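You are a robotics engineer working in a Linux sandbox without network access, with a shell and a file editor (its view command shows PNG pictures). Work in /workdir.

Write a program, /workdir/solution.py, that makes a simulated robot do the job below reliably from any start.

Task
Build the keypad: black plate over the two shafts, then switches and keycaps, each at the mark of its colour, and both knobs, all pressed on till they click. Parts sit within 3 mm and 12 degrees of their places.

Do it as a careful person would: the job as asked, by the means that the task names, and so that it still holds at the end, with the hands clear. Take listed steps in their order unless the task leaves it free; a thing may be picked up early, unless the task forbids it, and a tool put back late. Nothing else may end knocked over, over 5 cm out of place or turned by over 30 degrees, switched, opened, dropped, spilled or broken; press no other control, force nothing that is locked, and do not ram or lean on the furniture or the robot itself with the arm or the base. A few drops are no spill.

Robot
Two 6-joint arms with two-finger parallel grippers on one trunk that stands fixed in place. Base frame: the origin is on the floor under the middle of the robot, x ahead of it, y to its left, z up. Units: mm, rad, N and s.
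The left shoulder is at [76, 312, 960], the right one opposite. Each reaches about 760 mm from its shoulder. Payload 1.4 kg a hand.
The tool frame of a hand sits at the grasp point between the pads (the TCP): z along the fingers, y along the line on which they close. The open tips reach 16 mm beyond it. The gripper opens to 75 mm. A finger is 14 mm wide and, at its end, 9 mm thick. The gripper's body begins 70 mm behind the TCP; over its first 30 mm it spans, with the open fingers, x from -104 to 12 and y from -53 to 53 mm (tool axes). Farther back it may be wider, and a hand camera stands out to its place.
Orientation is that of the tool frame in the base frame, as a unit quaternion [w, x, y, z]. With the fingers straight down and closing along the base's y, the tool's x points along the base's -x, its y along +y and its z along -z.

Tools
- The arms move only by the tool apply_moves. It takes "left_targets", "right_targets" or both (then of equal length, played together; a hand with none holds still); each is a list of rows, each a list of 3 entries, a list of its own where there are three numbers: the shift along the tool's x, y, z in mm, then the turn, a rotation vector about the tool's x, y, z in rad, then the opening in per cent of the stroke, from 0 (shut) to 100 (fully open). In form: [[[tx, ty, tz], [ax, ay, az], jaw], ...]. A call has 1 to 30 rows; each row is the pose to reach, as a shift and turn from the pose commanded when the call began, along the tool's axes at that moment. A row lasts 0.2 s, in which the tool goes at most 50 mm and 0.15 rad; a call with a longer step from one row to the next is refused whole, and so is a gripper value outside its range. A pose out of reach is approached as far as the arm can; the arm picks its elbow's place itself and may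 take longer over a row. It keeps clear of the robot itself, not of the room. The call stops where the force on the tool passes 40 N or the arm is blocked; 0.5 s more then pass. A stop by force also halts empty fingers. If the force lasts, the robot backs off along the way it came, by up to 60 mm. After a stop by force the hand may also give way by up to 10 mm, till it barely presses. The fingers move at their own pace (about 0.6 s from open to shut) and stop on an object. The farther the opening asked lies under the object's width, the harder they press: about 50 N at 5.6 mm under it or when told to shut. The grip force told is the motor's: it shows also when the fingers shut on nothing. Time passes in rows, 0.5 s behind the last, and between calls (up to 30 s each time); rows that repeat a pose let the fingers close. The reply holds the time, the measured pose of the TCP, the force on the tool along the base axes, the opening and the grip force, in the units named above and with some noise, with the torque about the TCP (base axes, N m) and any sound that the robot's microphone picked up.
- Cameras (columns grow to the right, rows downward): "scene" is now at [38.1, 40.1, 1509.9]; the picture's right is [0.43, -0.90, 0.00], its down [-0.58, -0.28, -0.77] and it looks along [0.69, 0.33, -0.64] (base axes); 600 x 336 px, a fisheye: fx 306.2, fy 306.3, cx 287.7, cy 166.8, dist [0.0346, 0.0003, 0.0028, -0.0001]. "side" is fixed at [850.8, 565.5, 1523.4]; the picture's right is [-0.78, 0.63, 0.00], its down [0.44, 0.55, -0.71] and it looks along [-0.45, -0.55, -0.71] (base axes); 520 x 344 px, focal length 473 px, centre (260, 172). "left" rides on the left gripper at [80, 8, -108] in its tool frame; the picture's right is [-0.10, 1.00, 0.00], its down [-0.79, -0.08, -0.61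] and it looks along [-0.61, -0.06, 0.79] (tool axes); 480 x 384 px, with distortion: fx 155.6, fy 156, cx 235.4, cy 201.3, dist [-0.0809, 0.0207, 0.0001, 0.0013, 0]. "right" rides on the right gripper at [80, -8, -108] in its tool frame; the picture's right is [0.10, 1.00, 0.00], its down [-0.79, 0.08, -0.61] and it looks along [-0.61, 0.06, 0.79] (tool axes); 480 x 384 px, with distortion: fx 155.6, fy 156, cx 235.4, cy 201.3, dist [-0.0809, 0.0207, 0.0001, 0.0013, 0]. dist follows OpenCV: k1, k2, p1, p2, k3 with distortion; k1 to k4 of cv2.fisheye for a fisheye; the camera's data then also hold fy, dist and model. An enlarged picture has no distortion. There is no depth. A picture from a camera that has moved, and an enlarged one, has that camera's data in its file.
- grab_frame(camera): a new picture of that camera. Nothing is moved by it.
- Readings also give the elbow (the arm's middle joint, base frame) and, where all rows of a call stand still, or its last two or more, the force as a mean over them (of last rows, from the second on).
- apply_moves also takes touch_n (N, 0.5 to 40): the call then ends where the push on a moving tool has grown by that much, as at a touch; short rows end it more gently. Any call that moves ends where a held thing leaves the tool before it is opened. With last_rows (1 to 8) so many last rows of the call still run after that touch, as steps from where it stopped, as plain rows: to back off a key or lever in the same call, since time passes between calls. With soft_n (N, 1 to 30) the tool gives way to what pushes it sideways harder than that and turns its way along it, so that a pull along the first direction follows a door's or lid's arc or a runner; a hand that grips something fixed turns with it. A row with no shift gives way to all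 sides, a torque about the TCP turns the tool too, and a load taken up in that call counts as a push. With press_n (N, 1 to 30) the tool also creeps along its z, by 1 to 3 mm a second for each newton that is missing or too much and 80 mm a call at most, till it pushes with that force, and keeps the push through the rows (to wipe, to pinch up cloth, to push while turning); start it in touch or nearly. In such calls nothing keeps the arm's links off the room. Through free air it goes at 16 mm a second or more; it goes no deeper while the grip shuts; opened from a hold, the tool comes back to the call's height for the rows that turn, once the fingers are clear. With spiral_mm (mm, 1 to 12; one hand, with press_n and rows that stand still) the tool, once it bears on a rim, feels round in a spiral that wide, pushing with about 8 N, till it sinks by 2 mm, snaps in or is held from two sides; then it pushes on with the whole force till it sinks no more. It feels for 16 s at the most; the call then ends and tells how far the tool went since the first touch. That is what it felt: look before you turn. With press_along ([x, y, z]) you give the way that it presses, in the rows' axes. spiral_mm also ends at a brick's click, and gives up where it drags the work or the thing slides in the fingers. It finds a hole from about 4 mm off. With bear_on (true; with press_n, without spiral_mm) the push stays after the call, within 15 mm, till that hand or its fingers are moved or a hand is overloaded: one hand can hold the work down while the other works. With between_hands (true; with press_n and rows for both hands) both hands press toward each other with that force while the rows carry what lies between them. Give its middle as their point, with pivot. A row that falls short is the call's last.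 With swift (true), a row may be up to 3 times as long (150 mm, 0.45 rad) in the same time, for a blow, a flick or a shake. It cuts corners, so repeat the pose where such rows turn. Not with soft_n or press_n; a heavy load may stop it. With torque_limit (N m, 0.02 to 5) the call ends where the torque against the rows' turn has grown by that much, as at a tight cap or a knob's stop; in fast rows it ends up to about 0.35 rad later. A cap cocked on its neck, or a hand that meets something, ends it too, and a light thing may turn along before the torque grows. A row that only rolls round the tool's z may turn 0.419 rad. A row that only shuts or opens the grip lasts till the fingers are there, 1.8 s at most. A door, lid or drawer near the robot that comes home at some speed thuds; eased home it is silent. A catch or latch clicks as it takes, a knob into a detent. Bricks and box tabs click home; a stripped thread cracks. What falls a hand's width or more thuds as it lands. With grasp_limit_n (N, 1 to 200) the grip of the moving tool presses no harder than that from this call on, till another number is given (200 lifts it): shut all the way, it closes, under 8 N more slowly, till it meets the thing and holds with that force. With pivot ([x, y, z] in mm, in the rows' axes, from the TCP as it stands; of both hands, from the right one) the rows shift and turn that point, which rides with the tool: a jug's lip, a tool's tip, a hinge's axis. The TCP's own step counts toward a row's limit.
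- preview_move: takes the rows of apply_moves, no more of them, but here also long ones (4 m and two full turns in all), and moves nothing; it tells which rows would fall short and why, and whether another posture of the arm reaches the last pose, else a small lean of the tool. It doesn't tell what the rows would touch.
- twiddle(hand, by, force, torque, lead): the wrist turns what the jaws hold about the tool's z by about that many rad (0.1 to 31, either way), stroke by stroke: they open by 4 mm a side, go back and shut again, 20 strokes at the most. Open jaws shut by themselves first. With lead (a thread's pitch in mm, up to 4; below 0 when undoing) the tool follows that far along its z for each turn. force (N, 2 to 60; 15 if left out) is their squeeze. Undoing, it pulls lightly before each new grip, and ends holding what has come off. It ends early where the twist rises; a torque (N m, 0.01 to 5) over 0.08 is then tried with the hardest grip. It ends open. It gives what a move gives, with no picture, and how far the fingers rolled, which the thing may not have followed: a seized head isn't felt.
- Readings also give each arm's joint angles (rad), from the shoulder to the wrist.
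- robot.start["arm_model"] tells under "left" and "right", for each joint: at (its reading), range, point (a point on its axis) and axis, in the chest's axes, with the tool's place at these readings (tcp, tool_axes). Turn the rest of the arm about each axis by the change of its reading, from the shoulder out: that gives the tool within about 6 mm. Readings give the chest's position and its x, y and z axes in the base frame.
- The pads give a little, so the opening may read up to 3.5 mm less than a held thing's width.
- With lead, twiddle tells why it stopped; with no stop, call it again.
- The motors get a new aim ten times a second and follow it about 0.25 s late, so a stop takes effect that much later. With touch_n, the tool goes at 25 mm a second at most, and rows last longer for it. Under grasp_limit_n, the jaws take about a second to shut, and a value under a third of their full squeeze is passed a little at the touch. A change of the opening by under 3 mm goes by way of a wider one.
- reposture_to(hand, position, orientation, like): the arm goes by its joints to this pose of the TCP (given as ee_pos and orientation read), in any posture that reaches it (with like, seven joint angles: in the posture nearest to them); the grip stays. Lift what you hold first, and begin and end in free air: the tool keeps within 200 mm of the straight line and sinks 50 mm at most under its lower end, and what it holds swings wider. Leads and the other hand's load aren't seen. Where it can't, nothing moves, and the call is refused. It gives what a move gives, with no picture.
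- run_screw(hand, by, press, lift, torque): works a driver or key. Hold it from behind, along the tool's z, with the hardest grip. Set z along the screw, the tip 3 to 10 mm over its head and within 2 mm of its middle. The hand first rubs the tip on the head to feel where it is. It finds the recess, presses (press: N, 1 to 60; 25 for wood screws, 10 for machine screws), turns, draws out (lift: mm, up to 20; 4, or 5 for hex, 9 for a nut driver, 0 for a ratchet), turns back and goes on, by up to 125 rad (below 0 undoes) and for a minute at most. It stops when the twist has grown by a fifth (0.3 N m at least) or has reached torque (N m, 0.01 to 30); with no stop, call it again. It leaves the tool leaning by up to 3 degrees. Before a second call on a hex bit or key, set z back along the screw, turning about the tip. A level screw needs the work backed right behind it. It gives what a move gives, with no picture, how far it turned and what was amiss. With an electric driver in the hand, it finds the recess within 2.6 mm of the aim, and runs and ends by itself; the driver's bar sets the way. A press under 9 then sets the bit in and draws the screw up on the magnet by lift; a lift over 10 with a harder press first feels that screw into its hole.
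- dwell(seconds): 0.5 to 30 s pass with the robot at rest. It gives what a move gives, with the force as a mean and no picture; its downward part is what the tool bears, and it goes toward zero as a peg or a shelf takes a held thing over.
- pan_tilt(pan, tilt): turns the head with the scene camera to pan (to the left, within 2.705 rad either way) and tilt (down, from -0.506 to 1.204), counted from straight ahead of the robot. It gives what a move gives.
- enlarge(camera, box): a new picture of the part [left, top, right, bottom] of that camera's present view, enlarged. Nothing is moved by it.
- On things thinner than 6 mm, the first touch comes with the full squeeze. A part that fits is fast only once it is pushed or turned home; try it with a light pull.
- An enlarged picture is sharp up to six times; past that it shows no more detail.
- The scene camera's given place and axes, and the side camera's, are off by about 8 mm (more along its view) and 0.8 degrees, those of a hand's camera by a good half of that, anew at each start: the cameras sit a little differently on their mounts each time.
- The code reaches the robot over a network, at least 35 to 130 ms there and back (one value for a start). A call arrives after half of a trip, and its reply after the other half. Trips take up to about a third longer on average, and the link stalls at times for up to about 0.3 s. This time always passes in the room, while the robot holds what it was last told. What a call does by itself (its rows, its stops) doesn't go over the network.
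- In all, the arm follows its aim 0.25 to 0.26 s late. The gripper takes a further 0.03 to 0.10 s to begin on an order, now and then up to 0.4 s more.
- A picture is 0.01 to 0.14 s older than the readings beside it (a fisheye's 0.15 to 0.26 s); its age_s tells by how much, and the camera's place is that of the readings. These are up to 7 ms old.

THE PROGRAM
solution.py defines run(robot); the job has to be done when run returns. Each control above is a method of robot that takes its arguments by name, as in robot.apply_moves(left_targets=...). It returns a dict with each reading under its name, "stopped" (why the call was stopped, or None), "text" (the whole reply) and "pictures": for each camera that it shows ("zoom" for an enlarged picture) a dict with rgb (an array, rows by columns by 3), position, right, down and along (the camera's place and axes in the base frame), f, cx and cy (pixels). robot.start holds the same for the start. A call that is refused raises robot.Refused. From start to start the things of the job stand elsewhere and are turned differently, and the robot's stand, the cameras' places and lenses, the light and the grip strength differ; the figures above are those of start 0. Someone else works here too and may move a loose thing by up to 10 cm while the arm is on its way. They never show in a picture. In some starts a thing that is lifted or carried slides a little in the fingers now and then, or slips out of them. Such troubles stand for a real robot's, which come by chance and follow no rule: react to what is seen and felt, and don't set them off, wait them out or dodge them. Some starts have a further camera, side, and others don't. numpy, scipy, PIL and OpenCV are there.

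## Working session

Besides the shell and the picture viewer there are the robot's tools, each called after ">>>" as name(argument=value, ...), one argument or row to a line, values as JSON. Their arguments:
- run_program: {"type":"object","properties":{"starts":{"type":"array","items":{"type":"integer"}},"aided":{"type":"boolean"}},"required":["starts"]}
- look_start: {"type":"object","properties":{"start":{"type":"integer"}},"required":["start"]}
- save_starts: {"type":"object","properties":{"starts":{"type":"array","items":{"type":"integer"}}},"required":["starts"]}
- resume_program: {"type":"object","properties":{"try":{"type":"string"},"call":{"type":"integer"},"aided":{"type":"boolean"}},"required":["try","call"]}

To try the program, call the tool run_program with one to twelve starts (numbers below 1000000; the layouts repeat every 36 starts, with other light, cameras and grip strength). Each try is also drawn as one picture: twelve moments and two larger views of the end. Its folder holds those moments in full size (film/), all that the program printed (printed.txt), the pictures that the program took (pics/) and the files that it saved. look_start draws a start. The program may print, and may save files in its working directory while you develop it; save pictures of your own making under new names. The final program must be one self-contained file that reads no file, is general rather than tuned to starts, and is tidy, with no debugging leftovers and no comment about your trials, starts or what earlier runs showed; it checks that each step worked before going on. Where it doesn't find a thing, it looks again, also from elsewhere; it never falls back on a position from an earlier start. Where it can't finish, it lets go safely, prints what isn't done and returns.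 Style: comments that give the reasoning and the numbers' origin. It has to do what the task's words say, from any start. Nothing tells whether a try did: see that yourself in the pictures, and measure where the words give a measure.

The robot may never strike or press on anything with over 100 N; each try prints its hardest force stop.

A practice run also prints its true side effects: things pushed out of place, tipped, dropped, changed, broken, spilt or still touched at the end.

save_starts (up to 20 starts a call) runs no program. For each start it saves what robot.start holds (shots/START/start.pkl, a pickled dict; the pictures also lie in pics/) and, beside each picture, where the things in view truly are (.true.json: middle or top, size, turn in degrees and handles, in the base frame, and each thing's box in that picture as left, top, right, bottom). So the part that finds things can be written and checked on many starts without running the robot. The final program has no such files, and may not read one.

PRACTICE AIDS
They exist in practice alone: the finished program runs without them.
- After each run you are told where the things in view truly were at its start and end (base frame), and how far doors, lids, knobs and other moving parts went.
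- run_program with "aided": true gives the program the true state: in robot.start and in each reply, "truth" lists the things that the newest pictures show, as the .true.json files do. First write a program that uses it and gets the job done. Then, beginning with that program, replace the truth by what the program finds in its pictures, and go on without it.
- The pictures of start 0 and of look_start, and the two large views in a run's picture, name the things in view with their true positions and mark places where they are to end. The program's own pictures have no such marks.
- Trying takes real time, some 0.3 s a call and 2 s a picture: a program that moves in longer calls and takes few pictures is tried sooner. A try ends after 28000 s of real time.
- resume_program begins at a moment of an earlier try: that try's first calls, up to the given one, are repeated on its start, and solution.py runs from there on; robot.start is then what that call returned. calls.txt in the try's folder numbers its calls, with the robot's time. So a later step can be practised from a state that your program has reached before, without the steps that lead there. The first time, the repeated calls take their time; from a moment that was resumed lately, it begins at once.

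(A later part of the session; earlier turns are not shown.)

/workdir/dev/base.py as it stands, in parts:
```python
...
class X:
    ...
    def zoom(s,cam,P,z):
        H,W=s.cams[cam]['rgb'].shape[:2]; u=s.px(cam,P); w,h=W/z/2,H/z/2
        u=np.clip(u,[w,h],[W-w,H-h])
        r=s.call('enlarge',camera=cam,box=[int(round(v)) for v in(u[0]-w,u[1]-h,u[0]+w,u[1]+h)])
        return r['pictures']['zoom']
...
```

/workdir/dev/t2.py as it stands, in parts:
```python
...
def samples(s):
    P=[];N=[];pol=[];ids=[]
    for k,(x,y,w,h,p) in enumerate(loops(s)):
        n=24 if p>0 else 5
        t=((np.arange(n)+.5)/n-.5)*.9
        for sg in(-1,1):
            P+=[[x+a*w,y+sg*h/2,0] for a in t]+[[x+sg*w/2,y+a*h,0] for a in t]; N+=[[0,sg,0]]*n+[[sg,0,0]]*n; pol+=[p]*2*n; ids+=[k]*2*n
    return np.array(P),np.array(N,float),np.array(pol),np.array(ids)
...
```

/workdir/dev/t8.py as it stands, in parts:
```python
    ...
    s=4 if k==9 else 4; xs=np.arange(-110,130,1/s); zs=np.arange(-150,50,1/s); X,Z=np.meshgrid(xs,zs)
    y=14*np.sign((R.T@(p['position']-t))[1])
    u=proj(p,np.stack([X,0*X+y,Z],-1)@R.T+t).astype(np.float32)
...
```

View /workdir/dev/a.png

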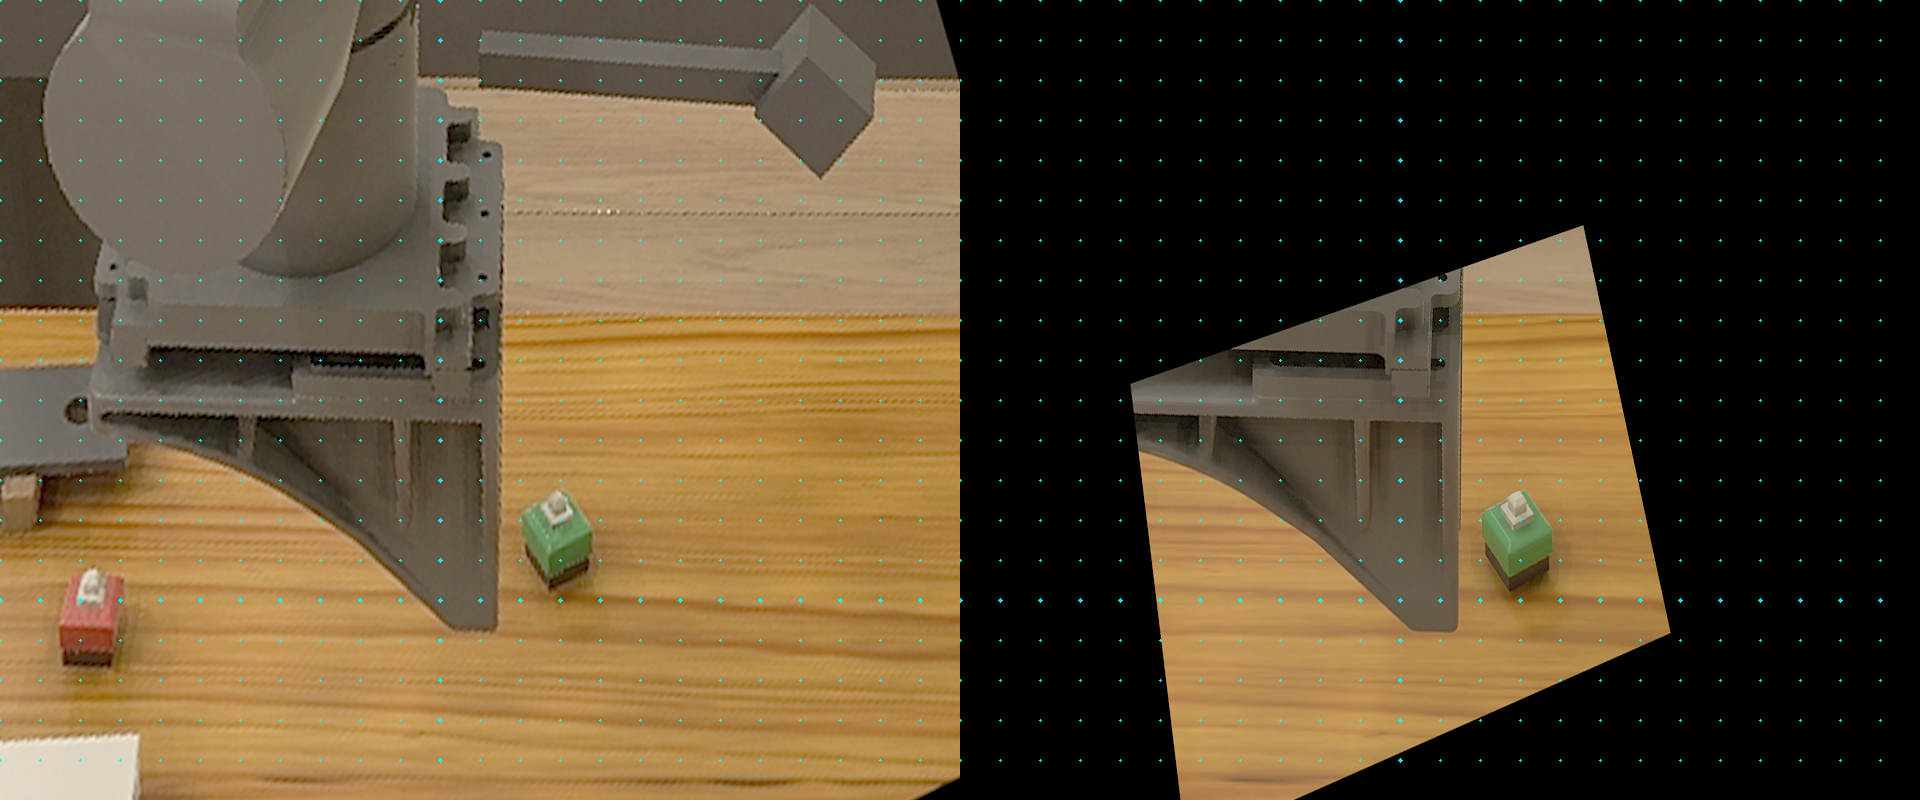

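```bash
mkdir -p /workdir/src; cd /workdir/src; cat > a_geom.py <<'E'
"""Builds the keypad: plate, four switches, four keycaps and two knobs, in that order.

The head camera finds the things to about a centimetre. All finer work goes by the
camera on the hand: wire models of the parts are fitted to the edges in its pictures,
so a held part and its seat are measured in one frame, whatever the motors read.

Poses are 4 x 4 matrices; lengths are in mm, angles in rad, forces in N.
"""
import itertools

import cv2
import numpy as np
from scipy.ndimage import map_coordinates
from scipy.optimize import least_squares
from scipy.spatial import ConvexHull
from scipy.spatial.transform import Rotation

DEG = np.pi / 180
UP = np.array([0.0, 0.0, 1.0])


class Setback(Exception):
    """A step did not work out; the caller looks again and tries anew."""


# ------------------------------------------------------------------ poses

def shift(x=0.0, y=0.0, z=0.0):
    pose = np.eye(4)
    pose[:3, 3] = x, y, z
    return pose


def turn(axis, angle):
    i, j = {"x": (1, 2), "y": (2, 0), "z": (0, 1)}[axis]
    pose = np.eye(4)
    pose[i, i] = pose[j, j] = np.cos(angle)
    pose[j, i], pose[i, j] = np.sin(angle), -np.sin(angle)
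    return pose


def from_vector(vector):
    """The pose of a rotation vector and a shift, given as six numbers."""
    pose = shift(*vector[3:])
    pose[:3, :3] = Rotation.from_rotvec(vector[:3]).as_matrix()
    return pose


def to_vector(pose):
    return np.r_[Rotation.from_matrix(pose[:3, :3]).as_rotvec(), pose[:3, 3]]


def inverse(pose):
    result = np.eye(4)
    result[:3, :3] = pose[:3, :3].T
    result[:3, 3] = -pose[:3, :3].T @ pose[:3, 3]
    return result


def carry(pose, points):
    return np.asarray(points, float) @ pose[:3, :3].T + pose[:3, 3]


def unit(vectors):
    return vectors / (np.linalg.norm(vectors, axis=-1, keepdims=True) + 1e-12)


def wrap(angle, period=2 * np.pi):
    return (angle + period / 2) % period - period / 2


def yaw_of(pose):
    return np.arctan2(pose[1, 0], pose[0, 0])


def lean_of(pose):
    return np.arccos(np.clip(pose[2, 2], -1, 1))


def upright(position, yaw):
    return shift(*position) @ turn("z", yaw)


def box_corners(low, high):
    return np.array(list(itertools.product(*zip(low, high))), float)

E
cat > b_shapes.py <<'E'

# ------------------------------------------------------------------ the things

COLOURS = ("red", "yellow", "green", "blue")

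# Sizes as measured in enlarged pictures. The case's frame lies in its top face, in the
# middle of the row of sockets; a part's frame lies in the middle of its underside.
CASE_HEIGHT = 16.0
CASE_LOW, CASE_HIGH = (-98.0, -40.0, -CASE_HEIGHT), (98.0, 26.0, 0.0)
SOCKET_X = (-42.0, -14.0, 14.0, 42.0)
SHAFT_X = (-76.0, 76.0)
MARK_Y = -28.9


class Shape:
    """Convex blocks, and points along their edges at which pictures are searched."""

    def __init__(self):
        self.blocks, self.paints, self.corners = [], [], np.zeros((0, 3))
        self.samples = []
        self._edges = None

    def block(self, corners, paint):
        planes = np.unique(ConvexHull(corners).equations.round(6), axis=0)
        self.blocks.append(planes)
        self.paints.append(paint)
        self.corners = np.vstack([self.corners, corners])
        return self

    def edge(self, start, end, normals, paint, step):
        """An edge of the last block. It counts where just one of its two faces shows."""
        start, end = np.array(start, float), np.array(end, float)
        count = max(1, round(np.linalg.norm(end - start) / step))
        for part in (np.arange(count) + 0.7) / (count + 0.4):
            self.samples.append((start + part * (end - start), unit(end - start), *normals,
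                                 paint, len(self.blocks) - 1))

    def stack(self, levels, paint, step=1.5, x=0.0, sides=4, rims=None):
        """A block through level outlines (z, half length[, half width]), square or round."""
        angles = (np.arange(sides) + 0.5) * 2 * np.pi / sides
        outline = np.c_[np.cos(angles), np.sin(angles)] * (np.sqrt(2) if sides == 4 else 1)
        rings = np.array([np.c_[outline * half + (x, 0), np.full(sides, z)] for z, *half in levels])
        self.block(rings.reshape(-1, 3), paint)
        if step is None:
            return self
        onward = np.roll(rings, -1, axis=1)
        walls = unit(np.cross((onward - rings)[:-1], rings[1:] - rings[:-1]))
        faces = [np.tile(-UP, (sides, 1)), *walls, np.tile(UP, (sides, 1))]
        for k, i in itertools.product(range(len(rings)), range(sides)):
            if rims is None or k in rims:
                self.edge(rings[k, i], onward[k, i], (faces[k][i], faces[k + 1][i]), paint, step)
            if k < len(walls):
                self.edge(rings[k, i], rings[k + 1, i], (walls[k, i - 1], walls[k, i]), paint, step)
        return self

    def patch(self, outline, paint, step):
        """A painted area, anticlockwise, on top of the last block."""
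        for start, end in zip(outline, np.roll(outline, -1, axis=0)):
            outward = unit(np.cross(end - start, UP))
            self.edge(start, end, (UP, 0.01 * outward - UP), paint, step)
        return self

    @property
    def edges(self):
        if self._edges is None:
            self._edges = [np.array(column) for column in zip(*self.samples)]
        return self._edges


def rectangle(x, y, length, width, z=0.0):
    signs = np.array([(-1, -1), (1, -1), (1, 1), (-1, 1)])
    return np.c_[signs * (length / 2, width / 2) + (x, y), np.full(4, z)]


def circle(radius, z, count=36):
    angles = np.arange(count) * 2 * np.pi / count
    return np.c_[radius * np.cos(angles), radius * np.sin(angles), np.full(count, z)]


def case_shape(order):
    shape = Shape().block(box_corners(CASE_LOW, CASE_HIGH), "body")
    shape.patch(rectangle(0, -7, 196, 66), "pale", 4)
    for x, colour in zip(SOCKET_X, order):
        shape.patch(rectangle(x, MARK_Y, 20.1, 13.7), colour, 3)
        shape.patch(rectangle(x, 0, 15, 15), "pit", 4)
    for x in SHAFT_X:
        shape.stack([(0.1, 4.5), (5, 4.5), (20, 3)], "steel", None, x, 8)
    return shape


def plate_shape():
    return Shape().stack([(0, 92, 18), (4, 92, 18)], "dark", 3)


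def switch_shape(colour, s=(7, 7, 7.8, 12.5, 15, 6.3, 3.5, 17, 2, 20, 21.4, 1.5)):
    shape = Shape().stack([(0, s[0]), (s[1], s[0])], "dark", rims=(0,))
    shape.stack([(s[1], s[2]), (s[3], s[2]), (s[4], s[5])], colour)
    shape.stack([(s[4], s[6]), (s[7], s[6])], "pale")
    return shape.stack([(s[7], s[8]), (s[9], s[8]), (s[10], s[11])], "pale", rims=(1, 2))


def keycap_shape(colour, s=(9, 6, 11, 7)):
    return Shape().stack([(0, s[0]), (s[1], s[0]), (s[2], s[3])], colour)


def knob_shape(s=(10.5, 15.5)):
    shape = Shape().stack([(0, 11), (s[1] - 1, 11), (s[1], s[0])], "steel", None, sides=12)
    return shape.patch(circle(s[0], s[1]), "pale", 2)


# The fingertips in the tool frame, as the hand camera shows them: 11.5 mm wide, 2.3 mm
# thick at the end and 6.1 mm at 22 mm above it; the edge away from the camera slopes.
TIP_Z, TIP_FRONT, TIP_BACK = 16.0, 6.0, -5.5


def finger_shape(opening):
    shape = Shape()
    sections = [(TIP_Z, TIP_BACK, 1.7), (-10, -28, 6.0), (-45, -70, 24.0)]
    for side in (-1, 1):
        for pair in zip(sections, sections[1:]):
            shape.block(np.vstack([box_corners((back, side * opening / 2, z),
                                               (TIP_FRONT, side * (opening / 2 + thick), z))
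                                   for z, back, thick in pair]), "dark")
    return shape

E
cat > c_vision.py <<'E'

# ------------------------------------------------------------------ pictures

def ramp(values, low, high):
    return np.clip((values - low) / (high - low), 0, 1)


def likeness(rgb, paint):
    """How much colours look like a paint; it falls by about 1 across that paint's edge."""
    rgb = np.asarray(rgb, np.float32)
    if paint in ("pale", "pit"):
        # Wood and the four colours all lack one primary, white and steel do not.
        return (1.2 if paint == "pale" else -1.2) * np.log(rgb.min(-1).clip(0) + 15)
    if paint == "dark":
        # Low for black and for its grey sheen, high for wood even in shadow, and for white.
        return -1.5 * np.log((rgb[..., 0] - 0.6 * rgb[..., 2]).clip(0) + 12)
    hsv = cv2.cvtColor(rgb.reshape(-1, 1, 3).clip(0, 255) / 255, cv2.COLOR_RGB2HSV).reshape(rgb.shape)
    hue, saturation = (hsv[..., 0] + 60) % 360 - 60, hsv[..., 1]
    # Hue outlasts shade and glare. The wood's is 25 to 31 degrees and the warm-lit white's
    # saturation up to 0.32, which sets the bounds for red and yellow.
    rise, fall, least = {"red": ((-30, -15), (19, 12), 0.35), "yellow": ((30, 38), (75, 62), 0.35),
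                         "green": ((60, 85), (185, 165), 0.15), "blue": ((180, 200), (270, 250), 0.1)}[paint]
    return (ramp(hue, *rise) * ramp(hue, *fall) * ramp(saturation, least, least + 0.15)
            * ramp(hsv[..., 2], 0.04, 0.1))


class View:
    """An enlarged (so undistorted) picture and the pose of its camera."""

    def __init__(self, picture, pose):
        self.rgb = cv2.GaussianBlur(picture["rgb"].astype(np.float32), (0, 0), 0.6)
        self.focal = picture["f"]
        self.centre = np.array([picture["cx"], picture["cy"]]) - 0.5
        self.size = np.array(self.rgb.shape[1::-1])
        self.pose = pose
        self.eye = pose[:3, 3]

    def pixels(self, points):
        local = carry(inverse(self.pose), points)
        return local[..., :2] / np.maximum(local[..., 2:], 1) * self.focal + self.centre

    def shows(self, points, border=0):
        pixels = self.pixels(points)
        return ((pixels >= border) & (pixels <= self.size - 1 - border)).all(-1)

    def on_level(self, pixels, z):
        """Where the rays through these pixels meet the level plane at height z."""
        flat = (np.asarray(pixels, float) - self.centre) / self.focal
        rays = np.concatenate([flat, np.ones(flat.shape[:-1] + (1,))], -1) @ self.pose[:3, :3].T
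        return self.eye + rays * (z - self.eye[2]) / np.minimum(rays[..., 2:], -1e-3)

    def colours(self, pixels):
        return np.stack([map_coordinates(self.rgb[..., k], [pixels[..., 1], pixels[..., 0]],
                                         order=1, mode="nearest") for k in range(3)], -1)

    def blobs(self, paint, z, least, most):
        """The middles, at height z, of the patches of a paint that span least to most mm2."""
        if paint == "pale":
            brightest = self.rgb.max(-1)
            mask = (self.rgb.min(-1) > 0.52 * brightest) & (brightest > 70)
        else:
            mask = likeness(self.rgb, paint) > 0.6
        mask = cv2.morphologyEx(mask.astype(np.uint8), cv2.MORPH_OPEN, np.ones((2, 2)))
        found = []
        for contour in cv2.findContours(mask, cv2.RETR_LIST, cv2.CHAIN_APPROX_SIMPLE)[0]:
            hull = cv2.convexHull(contour)
            moments = cv2.moments(hull)
            if moments["m00"] < 12 or cv2.contourArea(contour, oriented=True) > 0:
                continue
            point = self.on_level(np.array([moments["m10"], moments["m01"]]) / moments["m00"], z)
            sight = point - self.eye
            depth = sight @ self.pose[:3, 2]
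            pixel_area = (depth / self.focal) ** 2 * depth / np.linalg.norm(sight)
            area = (moments["m00"] + cv2.arcLength(hull, True) / 2) * pixel_area
            if least < area < most:
                found.append(point)
        return found


def crossings(planes, starts, ways):
    """The stretch (first, last) of each line start + t * way that lies in a convex block."""
    heights = starts @ planes[:, :3].T + planes[:, 3]
    slopes = ways @ planes[:, :3].T
    times = -heights / np.where(abs(slopes) < 1e-9, 1e-9, slopes)
    entering = slopes < -1e-9
    return np.where(entering, times, -np.inf).max(1), np.where(entering, np.inf, times).min(1)


def outline(shape, pose, view, others):
    """The shape's edge points that the view should show, and the outward direction at each."""
    points, tangents, first, second, paints, owners = shape.edges
    eye = carry(inverse(pose), view.eye)
    sights = unit(eye - points)
    chosen = np.flatnonzero((((sights * first).sum(1) > 0) != ((sights * second).sum(1) > 0))
                            & view.shows(carry(pose, points), 4))
    outward = unit(np.cross(tangents[chosen], sights[chosen]))
    outward *= np.sign((outward * (first + second)[chosen]).sum(1))[:, None]
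    clear = np.ones(len(chosen), bool)
    for other, other_pose in [(shape, pose), *others]:
        relative = inverse(other_pose) @ pose
        for side in (-0.7, 0.7):
            starts = carry(relative, points[chosen] + side * outward)
            ways = unit(carry(relative, eye) - starts)
            for k, (planes, paint) in enumerate(zip(other.blocks, other.paints)):
                enter, leave = crossings(planes, starts, ways)
                hit = (enter < leave) & ~((other_pose is pose) & (owners[chosen] == k))
                # Hidden behind that block, or lost against it for having the same paint.
                clear &= ~(hit & ((leave > 1.0) | ((side > 0) & (paints[chosen] == paint))))
    return chosen[clear], outward[clear]


def find_edges(shape, pose, view, others, reach):
    """Seeks each outline point's edge within reach (mm) across it.

    Gives the points (shape's frame), the normals of the planes through the camera and the
    edges found (base frame), each point's mm per pixel, and how distinct its edge is."""
    chosen, outward = outline(shape, pose, view, others)
    points, tangents, paints = shape.edges[0][chosen], shape.edges[1][chosen], shape.edges[4][chosen]
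    if not len(chosen):
        return points, points, np.zeros(0), np.zeros(0)
    pixels = view.pixels(carry(pose, points))
    along = unit(view.pixels(carry(pose, points + 0.1 * tangents)) - pixels)
    across = along[:, ::-1] * (1, -1)
    across *= np.sign((across * (view.pixels(carry(pose, points + 0.1 * outward)) - pixels)).sum(1))[:, None]
    scales = (carry(pose, points) - view.eye) @ view.pose[:3, 2] / view.focal
    limits = np.maximum(reach / scales, 2.0)
    steps = np.arange(-np.ceil(limits.max()) - 4, np.ceil(limits.max()) + 4.1, 0.5)
    lines = pixels[:, None] + across[:, None] * steps[:, None]
    profiles = np.mean([view.colours(lines + k * along[:, None]) for k in (-1.5, 0, 1.5)], 0)
    likes = np.zeros(profiles.shape[:2])
    for paint in set(paints):
        likes[paints == paint] = likeness(profiles[paints == paint], paint)
    falls, middles = likes[:, 4:-12] - likes[:, 12:-4], steps[8:-8]
    nearness = 1 - 0.4 * (middles / limits[:, None]) ** 2
    best = np.where(nearness >= 0.6, np.tanh(1.3 * falls) * nearness, -9).argmax(1)
    rows = np.arange(len(best))[:, None]
    # The edge lies where the colour changes fastest; that is free of the paints' thresholds.
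    window = best[:, None] + 8 + np.arange(-4, 5)
    contrast = unit(profiles[rows, window[:, :1] - 1] - profiles[rows, window[:, -1:] + 1])
    slopes = ((profiles[rows, window - 1] - profiles[rows, window + 1]) * contrast).sum(-1)
    weights = (slopes - 0.5 * slopes.max(1, keepdims=True)).clip(1e-6)
    found = pixels + across * ((steps[window] * weights).sum(1) / weights.sum(1))[:, None]
    rays = np.c_[(found - view.centre) / view.focal, np.ones(len(found))]
    normals = unit(np.cross(rays, np.c_[along, np.zeros(len(found))])) @ view.pose[:3, :3].T
    return points, normals, scales, ramp(falls[rows[:, 0], best], 0.12, 0.45)


def track(shape, guess, views, others, spread, reaches):
    """Fits a shape's pose to the views' edges, searching ever more narrowly.

    spread is how far the guess may be off (three turns, three shifts, in the shape's frame).
    Gives the pose and the share of the outline that then lies on edges."""
    pose, share = guess, 0.0
    stiffness = 1 / np.asarray(spread, float) ** 2
    for reach in reaches:
        found = [find_edges(shape, pose, view, others, reach) for view in views]
        points, normals, scales, distinct = (np.concatenate(column) for column in zip(*found))
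        if len(points) < 8:
            return pose, 0.0
        eyes = np.concatenate([np.tile(view.eye, (len(edges[0]), 1)) for view, edges in zip(views, found)])
        # Neighbouring points err alike, so each is trusted to 0.25 mm or a pixel only.
        noise = np.hypot(0.25, scales)
        for _ in range(5):
            misses = ((carry(pose, points) - eyes) * normals).sum(1)
            local = normals @ pose[:3, :3]
            slopes = np.c_[np.cross(points, local), local]
            weights = distinct / noise ** 2 / (1 + (misses / np.maximum(reach / 3, 0.7 * scales)) ** 2)
            step = np.linalg.solve(slopes.T * weights @ slopes + np.diag(stiffness),
                                   -slopes.T @ (weights * misses) - stiffness * to_vector(inverse(guess) @ pose))
            pose = pose @ from_vector(step)
        share = np.mean(distinct * (abs(misses) < np.maximum(0.35, scales)))
    return pose, share

E
cd ../dev; cat > lib.py <<'E'
import glob,json,pickle,os
for _f in sorted(glob.glob('/workdir/src/[a-y]_*.py')): exec(compile(open(_f).read(),_f,'exec'))
np.set_printoptions(precision=2,suppress=True,linewidth=160)
def load(f):
    d=json.load(open(f[:-4]+'.json')); d={k:(np.array(v) if isinstance(v,list) else v) for k,v in d.items()}
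    d['rgb']=cv2.imread(f)[...,::-1].copy(); return d
def campose(p):
    T=shift(*p['position']); T[:3,:3]=Rotation.from_matrix(np.array([p['right'],p['down'],p['along']]).T).as_matrix(); return T
def draw(view,shape,pose,others=(),crop=None,sc=3,txt=''):
    im=cv2.resize(view.rgb.clip(0,255).astype(np.uint8)[...,::-1],None,fx=sc,fy=sc,interpolation=cv2.INTER_CUBIC); im=(255*(im/255)**.75).astype(np.uint8)
    P,N,S,D=find_edges(shape,pose,view,others,.7)
    W=carry(pose,P); m=((W-view.eye)*N).sum(1)
    for w,n,mm,d in zip(W,N,m,D):
        u=(view.pixels(w)+.5)*sc; cv2.circle(im,tuple(u.astype(int).tolist()),1,(255,255,0),-1)
        if d>.3: u=(view.pixels(w-n*mm)+.5)*sc; cv2.circle(im,tuple(u.astype(int).tolist()),1,(255,0,255) if abs(mm)>.3 else (0,255,0),-1)
    if crop:
        c=(view.pixels(carry(pose,shape.corners.mean(0)))*sc).astype(int); im=np.pad(im,((crop,crop),(crop,crop),(0,0))); c=np.clip(c,0,np.array(im.shape[1::-1])-2*crop); im=im[c[1]:c[1]+2*crop,c[0]:c[0]+2*crop].copy()
    cv2.putText(im,txt,(2,12),0,.45,(255,255,255),1)
    return im
def mont(ims,n,f='/workdir/dev/a.png'):
    H=max(i.shape[0] for i in ims);W=max(i.shape[1] for i in ims)
    ims=[np.pad(i,((0,H-i.shape[0]),(0,W-i.shape[1]),(0,0))) for i in ims]
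    while len(ims)%n: ims.append(np.zeros_like(ims[0]))
    cv2.imwrite(f,np.vstack([np.hstack(ims[i:i+n]) for i in range(0,len(ims),n)]))
E
cat > t9.py <<'E'
from lib import *
import time
fs=sorted(glob.glob('../runs/007_start3/pics/*zoom.png'))[:12]; ims=[]
for i,f in enumerate(fs):
    p=load(f); v=View(p,campose(p)); sh,paint,z=(switch_shape('yellow'),'yellow',12) if i<5 else (keycap_shape('yellow'),'yellow',6) if i<10 else (knob_shape(),'pale',15.5)
    b=v.blobs(paint,760+z,100,520); t=time.time()
    b=min(b,key=lambda b:np.linalg.norm(v.pixels(b)-[240,192]))
    T,q=max((track(sh,upright(b-[0,0,z],y),[v],[],[.03,.03,1,10,10,8],(3,2,1,.6)) for y in np.arange(4)*np.pi/8),key=lambda r:r[1])
    print(T[:3,3],yaw_of(T)/DEG,q,time.time()-t); ims.append(draw(v,sh,T,crop=190,sc=2.4))
mont(ims,4)
E
python3 t9.py
```

```text
[449.99 198.67 752.71] 40.14033263050722 0.9761904761904762 0.15192580223083496
[453.95 199.88 755.99] 40.17809722902546 0.9250739441174851 0.22352051734924316
[448.   192.71 752.56] 39.63188174455592 0.8953400866716034 0.22365331649780273
[452.89 194.31 755.2 ] 41.898260115833665 0.7598235024346246 0.22043251991271973
[449.46 190.89 755.8 ] 39.74063297252862 0.9094586746751769 0.17938661575317383
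[353.96  36.64 752.46] 0.19891505108445037 0.9985180668610574 0.12580394744873047
[358.43  35.26 757.33] 89.63522202507264 0.9393181173113289 0.13718509674072266
[348.52  33.83 753.78] -0.11292559125267942 0.9508196721311475 0.1174473762512207
[354.46  30.45 755.18] 90.64355973199476 0.9124403109495667 0.1232764720916748
[348.69  33.13 756.91] -0.7143151722206138 0.9350111724959638 0.15849590301513672
[491.2  -90.63 761.01] -9.93311336632718 1.0 0.13924193382263184
[492.02 -88.86 761.63] 52.9768591694882 0.9340725458832301 0.11567974090576172
```

View /workdir/dev/a.png

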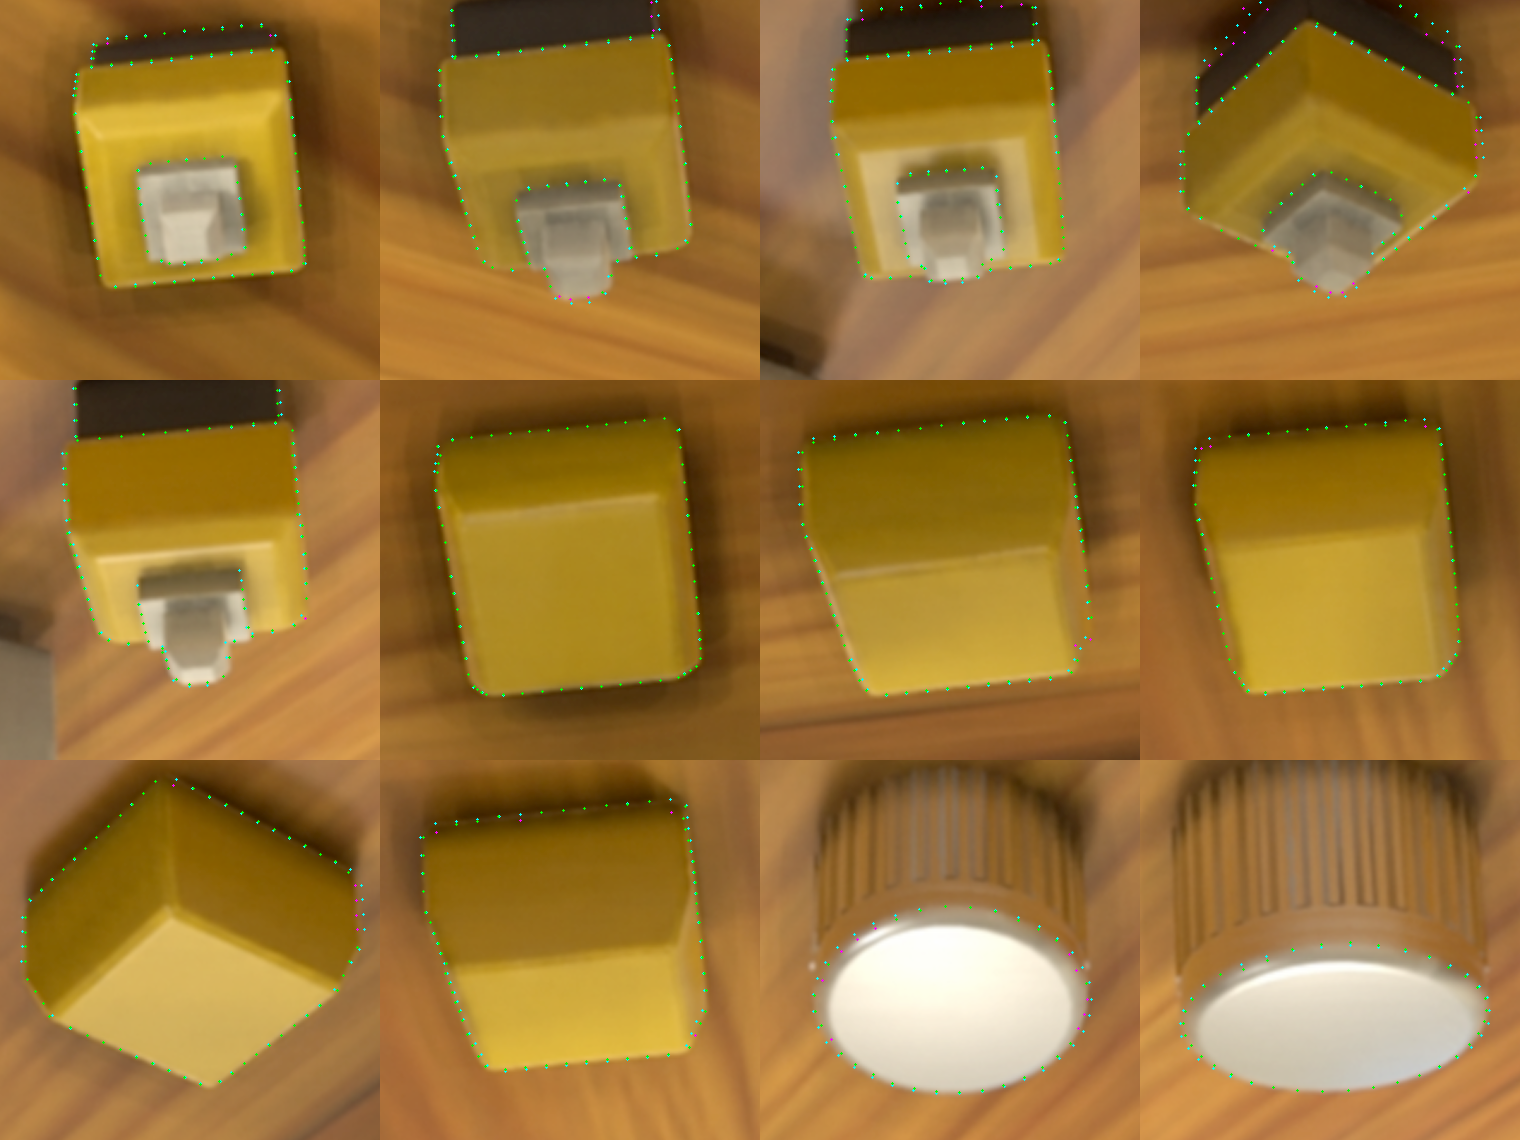

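```bash
cd /workdir && ls -la . src dev runs && cat src/a_geom.py src/b_shapes.py
```

```text
.:
total 40
drwxr-xr-x  8 agent agent 4096 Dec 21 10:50 .
drwxr-xr-x 22 root  root  4096 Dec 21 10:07 ..
drwxr-xr-x  2 agent agent 4096 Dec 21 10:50 dev
drwxr-xr-x  2 agent agent 4096 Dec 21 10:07 pics
drwxr-xr-x  9 agent agent 4096 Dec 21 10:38 runs
drwxr-xr-x 38 agent agent 4096 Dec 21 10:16 shots
-rw-r--r--  1 agent agent 5970 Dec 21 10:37 solution.py
drwxr-xr-x  2 agent agent 4096 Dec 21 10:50 src
drwxr-xr-x  3 agent agent 4096 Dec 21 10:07 start0

dev:
total 10332
drwxr-xr-x 2 agent agent    4096 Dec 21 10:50 .
drwxr-xr-x 8 agent agent    4096 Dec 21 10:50 ..
-rw-r--r-- 1 agent agent 1448078 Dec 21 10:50 a.png
-rw-r--r-- 1 agent agent 3232289 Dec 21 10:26 b.png
-rw-r--r-- 1 agent agent    2845 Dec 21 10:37 base.py
-rw-r--r-- 1 agent agent    4145 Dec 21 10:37 base2.py
-rw-r--r-- 1 agent agent    3307 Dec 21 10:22 kin.py
-rw-r--r-- 1 agent agent    1704 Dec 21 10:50 lib.py
-rw-r--r-- 1 agent agent     582 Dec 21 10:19 m.py
-rw-r--r-- 1 agent agent 2776289 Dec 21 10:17 m_scene.png
-rw-r--r-- 1 agent agent 2984834 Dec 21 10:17 m_side.png
-rw-r--r-- 1 agent agent     448 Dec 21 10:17 mont.py
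-rw-r--r-- 1 agent agent   44002 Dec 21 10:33 poses.pkl
-rw-r--r-- 1 agent agent     264 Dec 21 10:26 t1.py
-rw-r--r-- 1 agent agent    4156 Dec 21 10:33 t2.py
-rw-r--r-- 1 agent agent    3168 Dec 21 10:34 t3.py
-rw-r--r-- 1 agent agent    1073 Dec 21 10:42 t4.py
-rw-r--r-- 1 agent agent    1373 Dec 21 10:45 t5.py
-rw-r--r-- 1 agent agent    1330 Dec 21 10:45 t6.py
-rw-r--r-- 1 agent agent    1418 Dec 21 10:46 t7.py
-rw-r--r-- 1 agent agent     973 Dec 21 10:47 t8.py
-rw-r--r-- 1 agent agent     649 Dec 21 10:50 t9.py
-rw-r--r-- 1 agent agent     766 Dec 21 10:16 tab.py
-rw-r--r-- 1 agent agent    1051 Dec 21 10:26 util.py

runs:
total 36
drwxr-xr-x 9 agent agent 4096 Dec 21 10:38 .
drwxr-xr-x 8 agent agent 4096 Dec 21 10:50 ..
drwxr-xr-x 3 agent agent 4096 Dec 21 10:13 002_start1
drwxr-xr-x 4 agent agent 4096 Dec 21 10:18 004_start0
drwxr-xr-x 4 agent agent 4096 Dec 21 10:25 005_start3
drwxr-xr-x 4 agent agent 4096 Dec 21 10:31 006_start17
drwxr-xr-x 4 agent agent 4096 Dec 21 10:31 006_start3
drwxr-xr-x 4 agent agent 4096 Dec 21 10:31 006_start33
drwxr-xr-x 4 agent agent 4096 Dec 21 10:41 007_start3

src:
total 32
drwxr-xr-x 2 agent agent 4096 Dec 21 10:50 .
drwxr-xr-x 8 agent agent 4096 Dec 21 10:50 ..
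-rw-r--r-- 1 agent agent 2234 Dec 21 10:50 a_geom.py
-rw-r--r-- 1 agent agent 5268 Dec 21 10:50 b_shapes.py
-rw-r--r-- 1 agent agent 9488 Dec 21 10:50 c_vision.py
"""Builds the keypad: plate, four switches, four keycaps and two knobs, in that order.

The head camera finds the things to about a centimetre. All finer work goes by the
camera on the hand: wire models of the parts are fitted to the edges in its pictures,
so a held part and its seat are measured in one frame, whatever the motors read.

Poses are 4 x 4 matrices; lengths are in mm, angles in rad, forces in N.
"""
import itertools

import cv2
import numpy as np
from scipy.ndimage import map_coordinates
from scipy.optimize import least_squares
from scipy.spatial import ConvexHull
from scipy.spatial.transform import Rotation

DEG = np.pi / 180
UP = np.array([0.0, 0.0, 1.0])


class Setback(Exception):
    """A step did not work out; the caller looks again and tries anew."""


# ------------------------------------------------------------------ poses

def shift(x=0.0, y=0.0, z=0.0):
    pose = np.eye(4)
    pose[:3, 3] = x, y, z
    return pose


def turn(axis, angle):
    i, j = {"x": (1, 2), "y": (2, 0), "z": (0, 1)}[axis]
    pose = np.eye(4)
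    pose[i, i] = pose[j, j] = np.cos(angle)
    pose[j, i], pose[i, j] = np.sin(angle), -np.sin(angle)
    return pose


def from_vector(vector):
    """The pose of a rotation vector and a shift, given as six numbers."""
    pose = shift(*vector[3:])
    pose[:3, :3] = Rotation.from_rotvec(vector[:3]).as_matrix()
    return pose


def to_vector(pose):
    return np.r_[Rotation.from_matrix(pose[:3, :3]).as_rotvec(), pose[:3, 3]]


def inverse(pose):
    result = np.eye(4)
    result[:3, :3] = pose[:3, :3].T
    result[:3, 3] = -pose[:3, :3].T @ pose[:3, 3]
    return result


def carry(pose, points):
    return np.asarray(points, float) @ pose[:3, :3].T + pose[:3, 3]


def unit(vectors):
    return vectors / (np.linalg.norm(vectors, axis=-1, keepdims=True) + 1e-12)


def wrap(angle, period=2 * np.pi):
    return (angle + period / 2) % period - period / 2


def yaw_of(pose):
    return np.arctan2(pose[1, 0], pose[0, 0])


def lean_of(pose):
    return np.arccos(np.clip(pose[2, 2], -1, 1))


def upright(position, yaw):
    return shift(*position) @ turn("z", yaw)


def box_corners(low, high):
    return np.array(list(itertools.product(*zip(low, high))), float)


# ------------------------------------------------------------------ the things

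COLOURS = ("red", "yellow", "green", "blue")

# Sizes as measured in enlarged pictures. The case's frame lies in its top face, in the
# middle of the row of sockets; a part's frame lies in the middle of its underside.
CASE_HEIGHT = 16.0
CASE_LOW, CASE_HIGH = (-98.0, -40.0, -CASE_HEIGHT), (98.0, 26.0, 0.0)
SOCKET_X = (-42.0, -14.0, 14.0, 42.0)
SHAFT_X = (-76.0, 76.0)
MARK_Y = -28.9


class Shape:
    """Convex blocks, and points along their edges at which pictures are searched."""

    def __init__(self):
        self.blocks, self.paints, self.corners = [], [], np.zeros((0, 3))
        self.samples = []
        self._edges = None

    def block(self, corners, paint):
        planes = np.unique(ConvexHull(corners).equations.round(6), axis=0)
        self.blocks.append(planes)
        self.paints.append(paint)
        self.corners = np.vstack([self.corners, corners])
        return self

    def edge(self, start, end, normals, paint, step):
        """An edge of the last block. It counts where just one of its two faces shows."""
        start, end = np.array(start, float), np.array(end, float)
        count = max(1, round(np.linalg.norm(end - start) / step))
        for part in (np.arange(count) + 0.7) / (count + 0.4):
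            self.samples.append((start + part * (end - start), unit(end - start), *normals,
                                 paint, len(self.blocks) - 1))

    def stack(self, levels, paint, step=1.5, x=0.0, sides=4, rims=None):
        """A block through level outlines (z, half length[, half width]), square or round."""
        angles = (np.arange(sides) + 0.5) * 2 * np.pi / sides
        outline = np.c_[np.cos(angles), np.sin(angles)] * (np.sqrt(2) if sides == 4 else 1)
        rings = np.array([np.c_[outline * half + (x, 0), np.full(sides, z)] for z, *half in levels])
        self.block(rings.reshape(-1, 3), paint)
        if step is None:
            return self
        onward = np.roll(rings, -1, axis=1)
        walls = unit(np.cross((onward - rings)[:-1], rings[1:] - rings[:-1]))
        faces = [np.tile(-UP, (sides, 1)), *walls, np.tile(UP, (sides, 1))]
        for k, i in itertools.product(range(len(rings)), range(sides)):
            if rims is None or k in rims:
                self.edge(rings[k, i], onward[k, i], (faces[k][i], faces[k + 1][i]), paint, step)
            if k < len(walls):
                self.edge(rings[k, i], rings[k + 1, i], (walls[k, i - 1], walls[k, i]), paint, step)
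        return self

    def patch(self, outline, paint, step):
        """A painted area, anticlockwise, on top of the last block."""
        for start, end in zip(outline, np.roll(outline, -1, axis=0)):
            outward = unit(np.cross(end - start, UP))
            self.edge(start, end, (UP, 0.01 * outward - UP), paint, step)
        return self

    @property
    def edges(self):
        if self._edges is None:
            self._edges = [np.array(column) for column in zip(*self.samples)]
        return self._edges


def rectangle(x, y, length, width, z=0.0):
    signs = np.array([(-1, -1), (1, -1), (1, 1), (-1, 1)])
    return np.c_[signs * (length / 2, width / 2) + (x, y), np.full(4, z)]


def circle(radius, z, count=36):
    angles = np.arange(count) * 2 * np.pi / count
    return np.c_[radius * np.cos(angles), radius * np.sin(angles), np.full(count, z)]


def case_shape(order):
    shape = Shape().block(box_corners(CASE_LOW, CASE_HIGH), "body")
    shape.patch(rectangle(0, -7, 196, 66), "pale", 4)
    for x, colour in zip(SOCKET_X, order):
        shape.patch(rectangle(x, MARK_Y, 20.1, 13.7), colour, 3)
        shape.patch(rectangle(x, 0, 15, 15), "pit", 4)
    for x in SHAFT_X:
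        shape.stack([(0.1, 4.5), (5, 4.5), (20, 3)], "steel", None, x, 8)
    return shape


def plate_shape():
    return Shape().stack([(0, 92, 18), (4, 92, 18)], "dark", 3)


def switch_shape(colour, s=(7, 7, 7.8, 12.5, 15, 6.3, 3.5, 17, 2, 20, 21.4, 1.5)):
    shape = Shape().stack([(0, s[0]), (s[1], s[0])], "dark", rims=(0,))
    shape.stack([(s[1], s[2]), (s[3], s[2]), (s[4], s[5])], colour)
    shape.stack([(s[4], s[6]), (s[7], s[6])], "pale")
    return shape.stack([(s[7], s[8]), (s[9], s[8]), (s[10], s[11])], "pale", rims=(1, 2))


def keycap_shape(colour, s=(9, 6, 11, 7)):
    return Shape().stack([(0, s[0]), (s[1], s[0]), (s[2], s[3])], colour)


def knob_shape(s=(10.5, 15.5)):
    shape = Shape().stack([(0, 11), (s[1] - 1, 11), (s[1], s[0])], "steel", None, sides=12)
    return shape.patch(circle(s[0], s[1]), "pale", 2)


# The fingertips in the tool frame, as the hand camera shows them: 11.5 mm wide, 2.3 mm
# thick at the end and 6.1 mm at 22 mm above it; the edge away from the camera slopes.
TIP_Z, TIP_FRONT, TIP_BACK = 16.0, 6.0, -5.5


def finger_shape(opening):
    shape = Shape()
    sections = [(TIP_Z, TIP_BACK, 1.7), (-10, -28, 6.0), (-45, -70, 24.0)]
    for side in (-1, 1):
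        for pair in zip(sections, sections[1:]):
            shape.block(np.vstack([box_corners((back, side * opening / 2, z),
                                               (TIP_FRONT, side * (opening / 2 + thick), z))
                                   for z, back, thick in pair]), "dark")
    return shape
```

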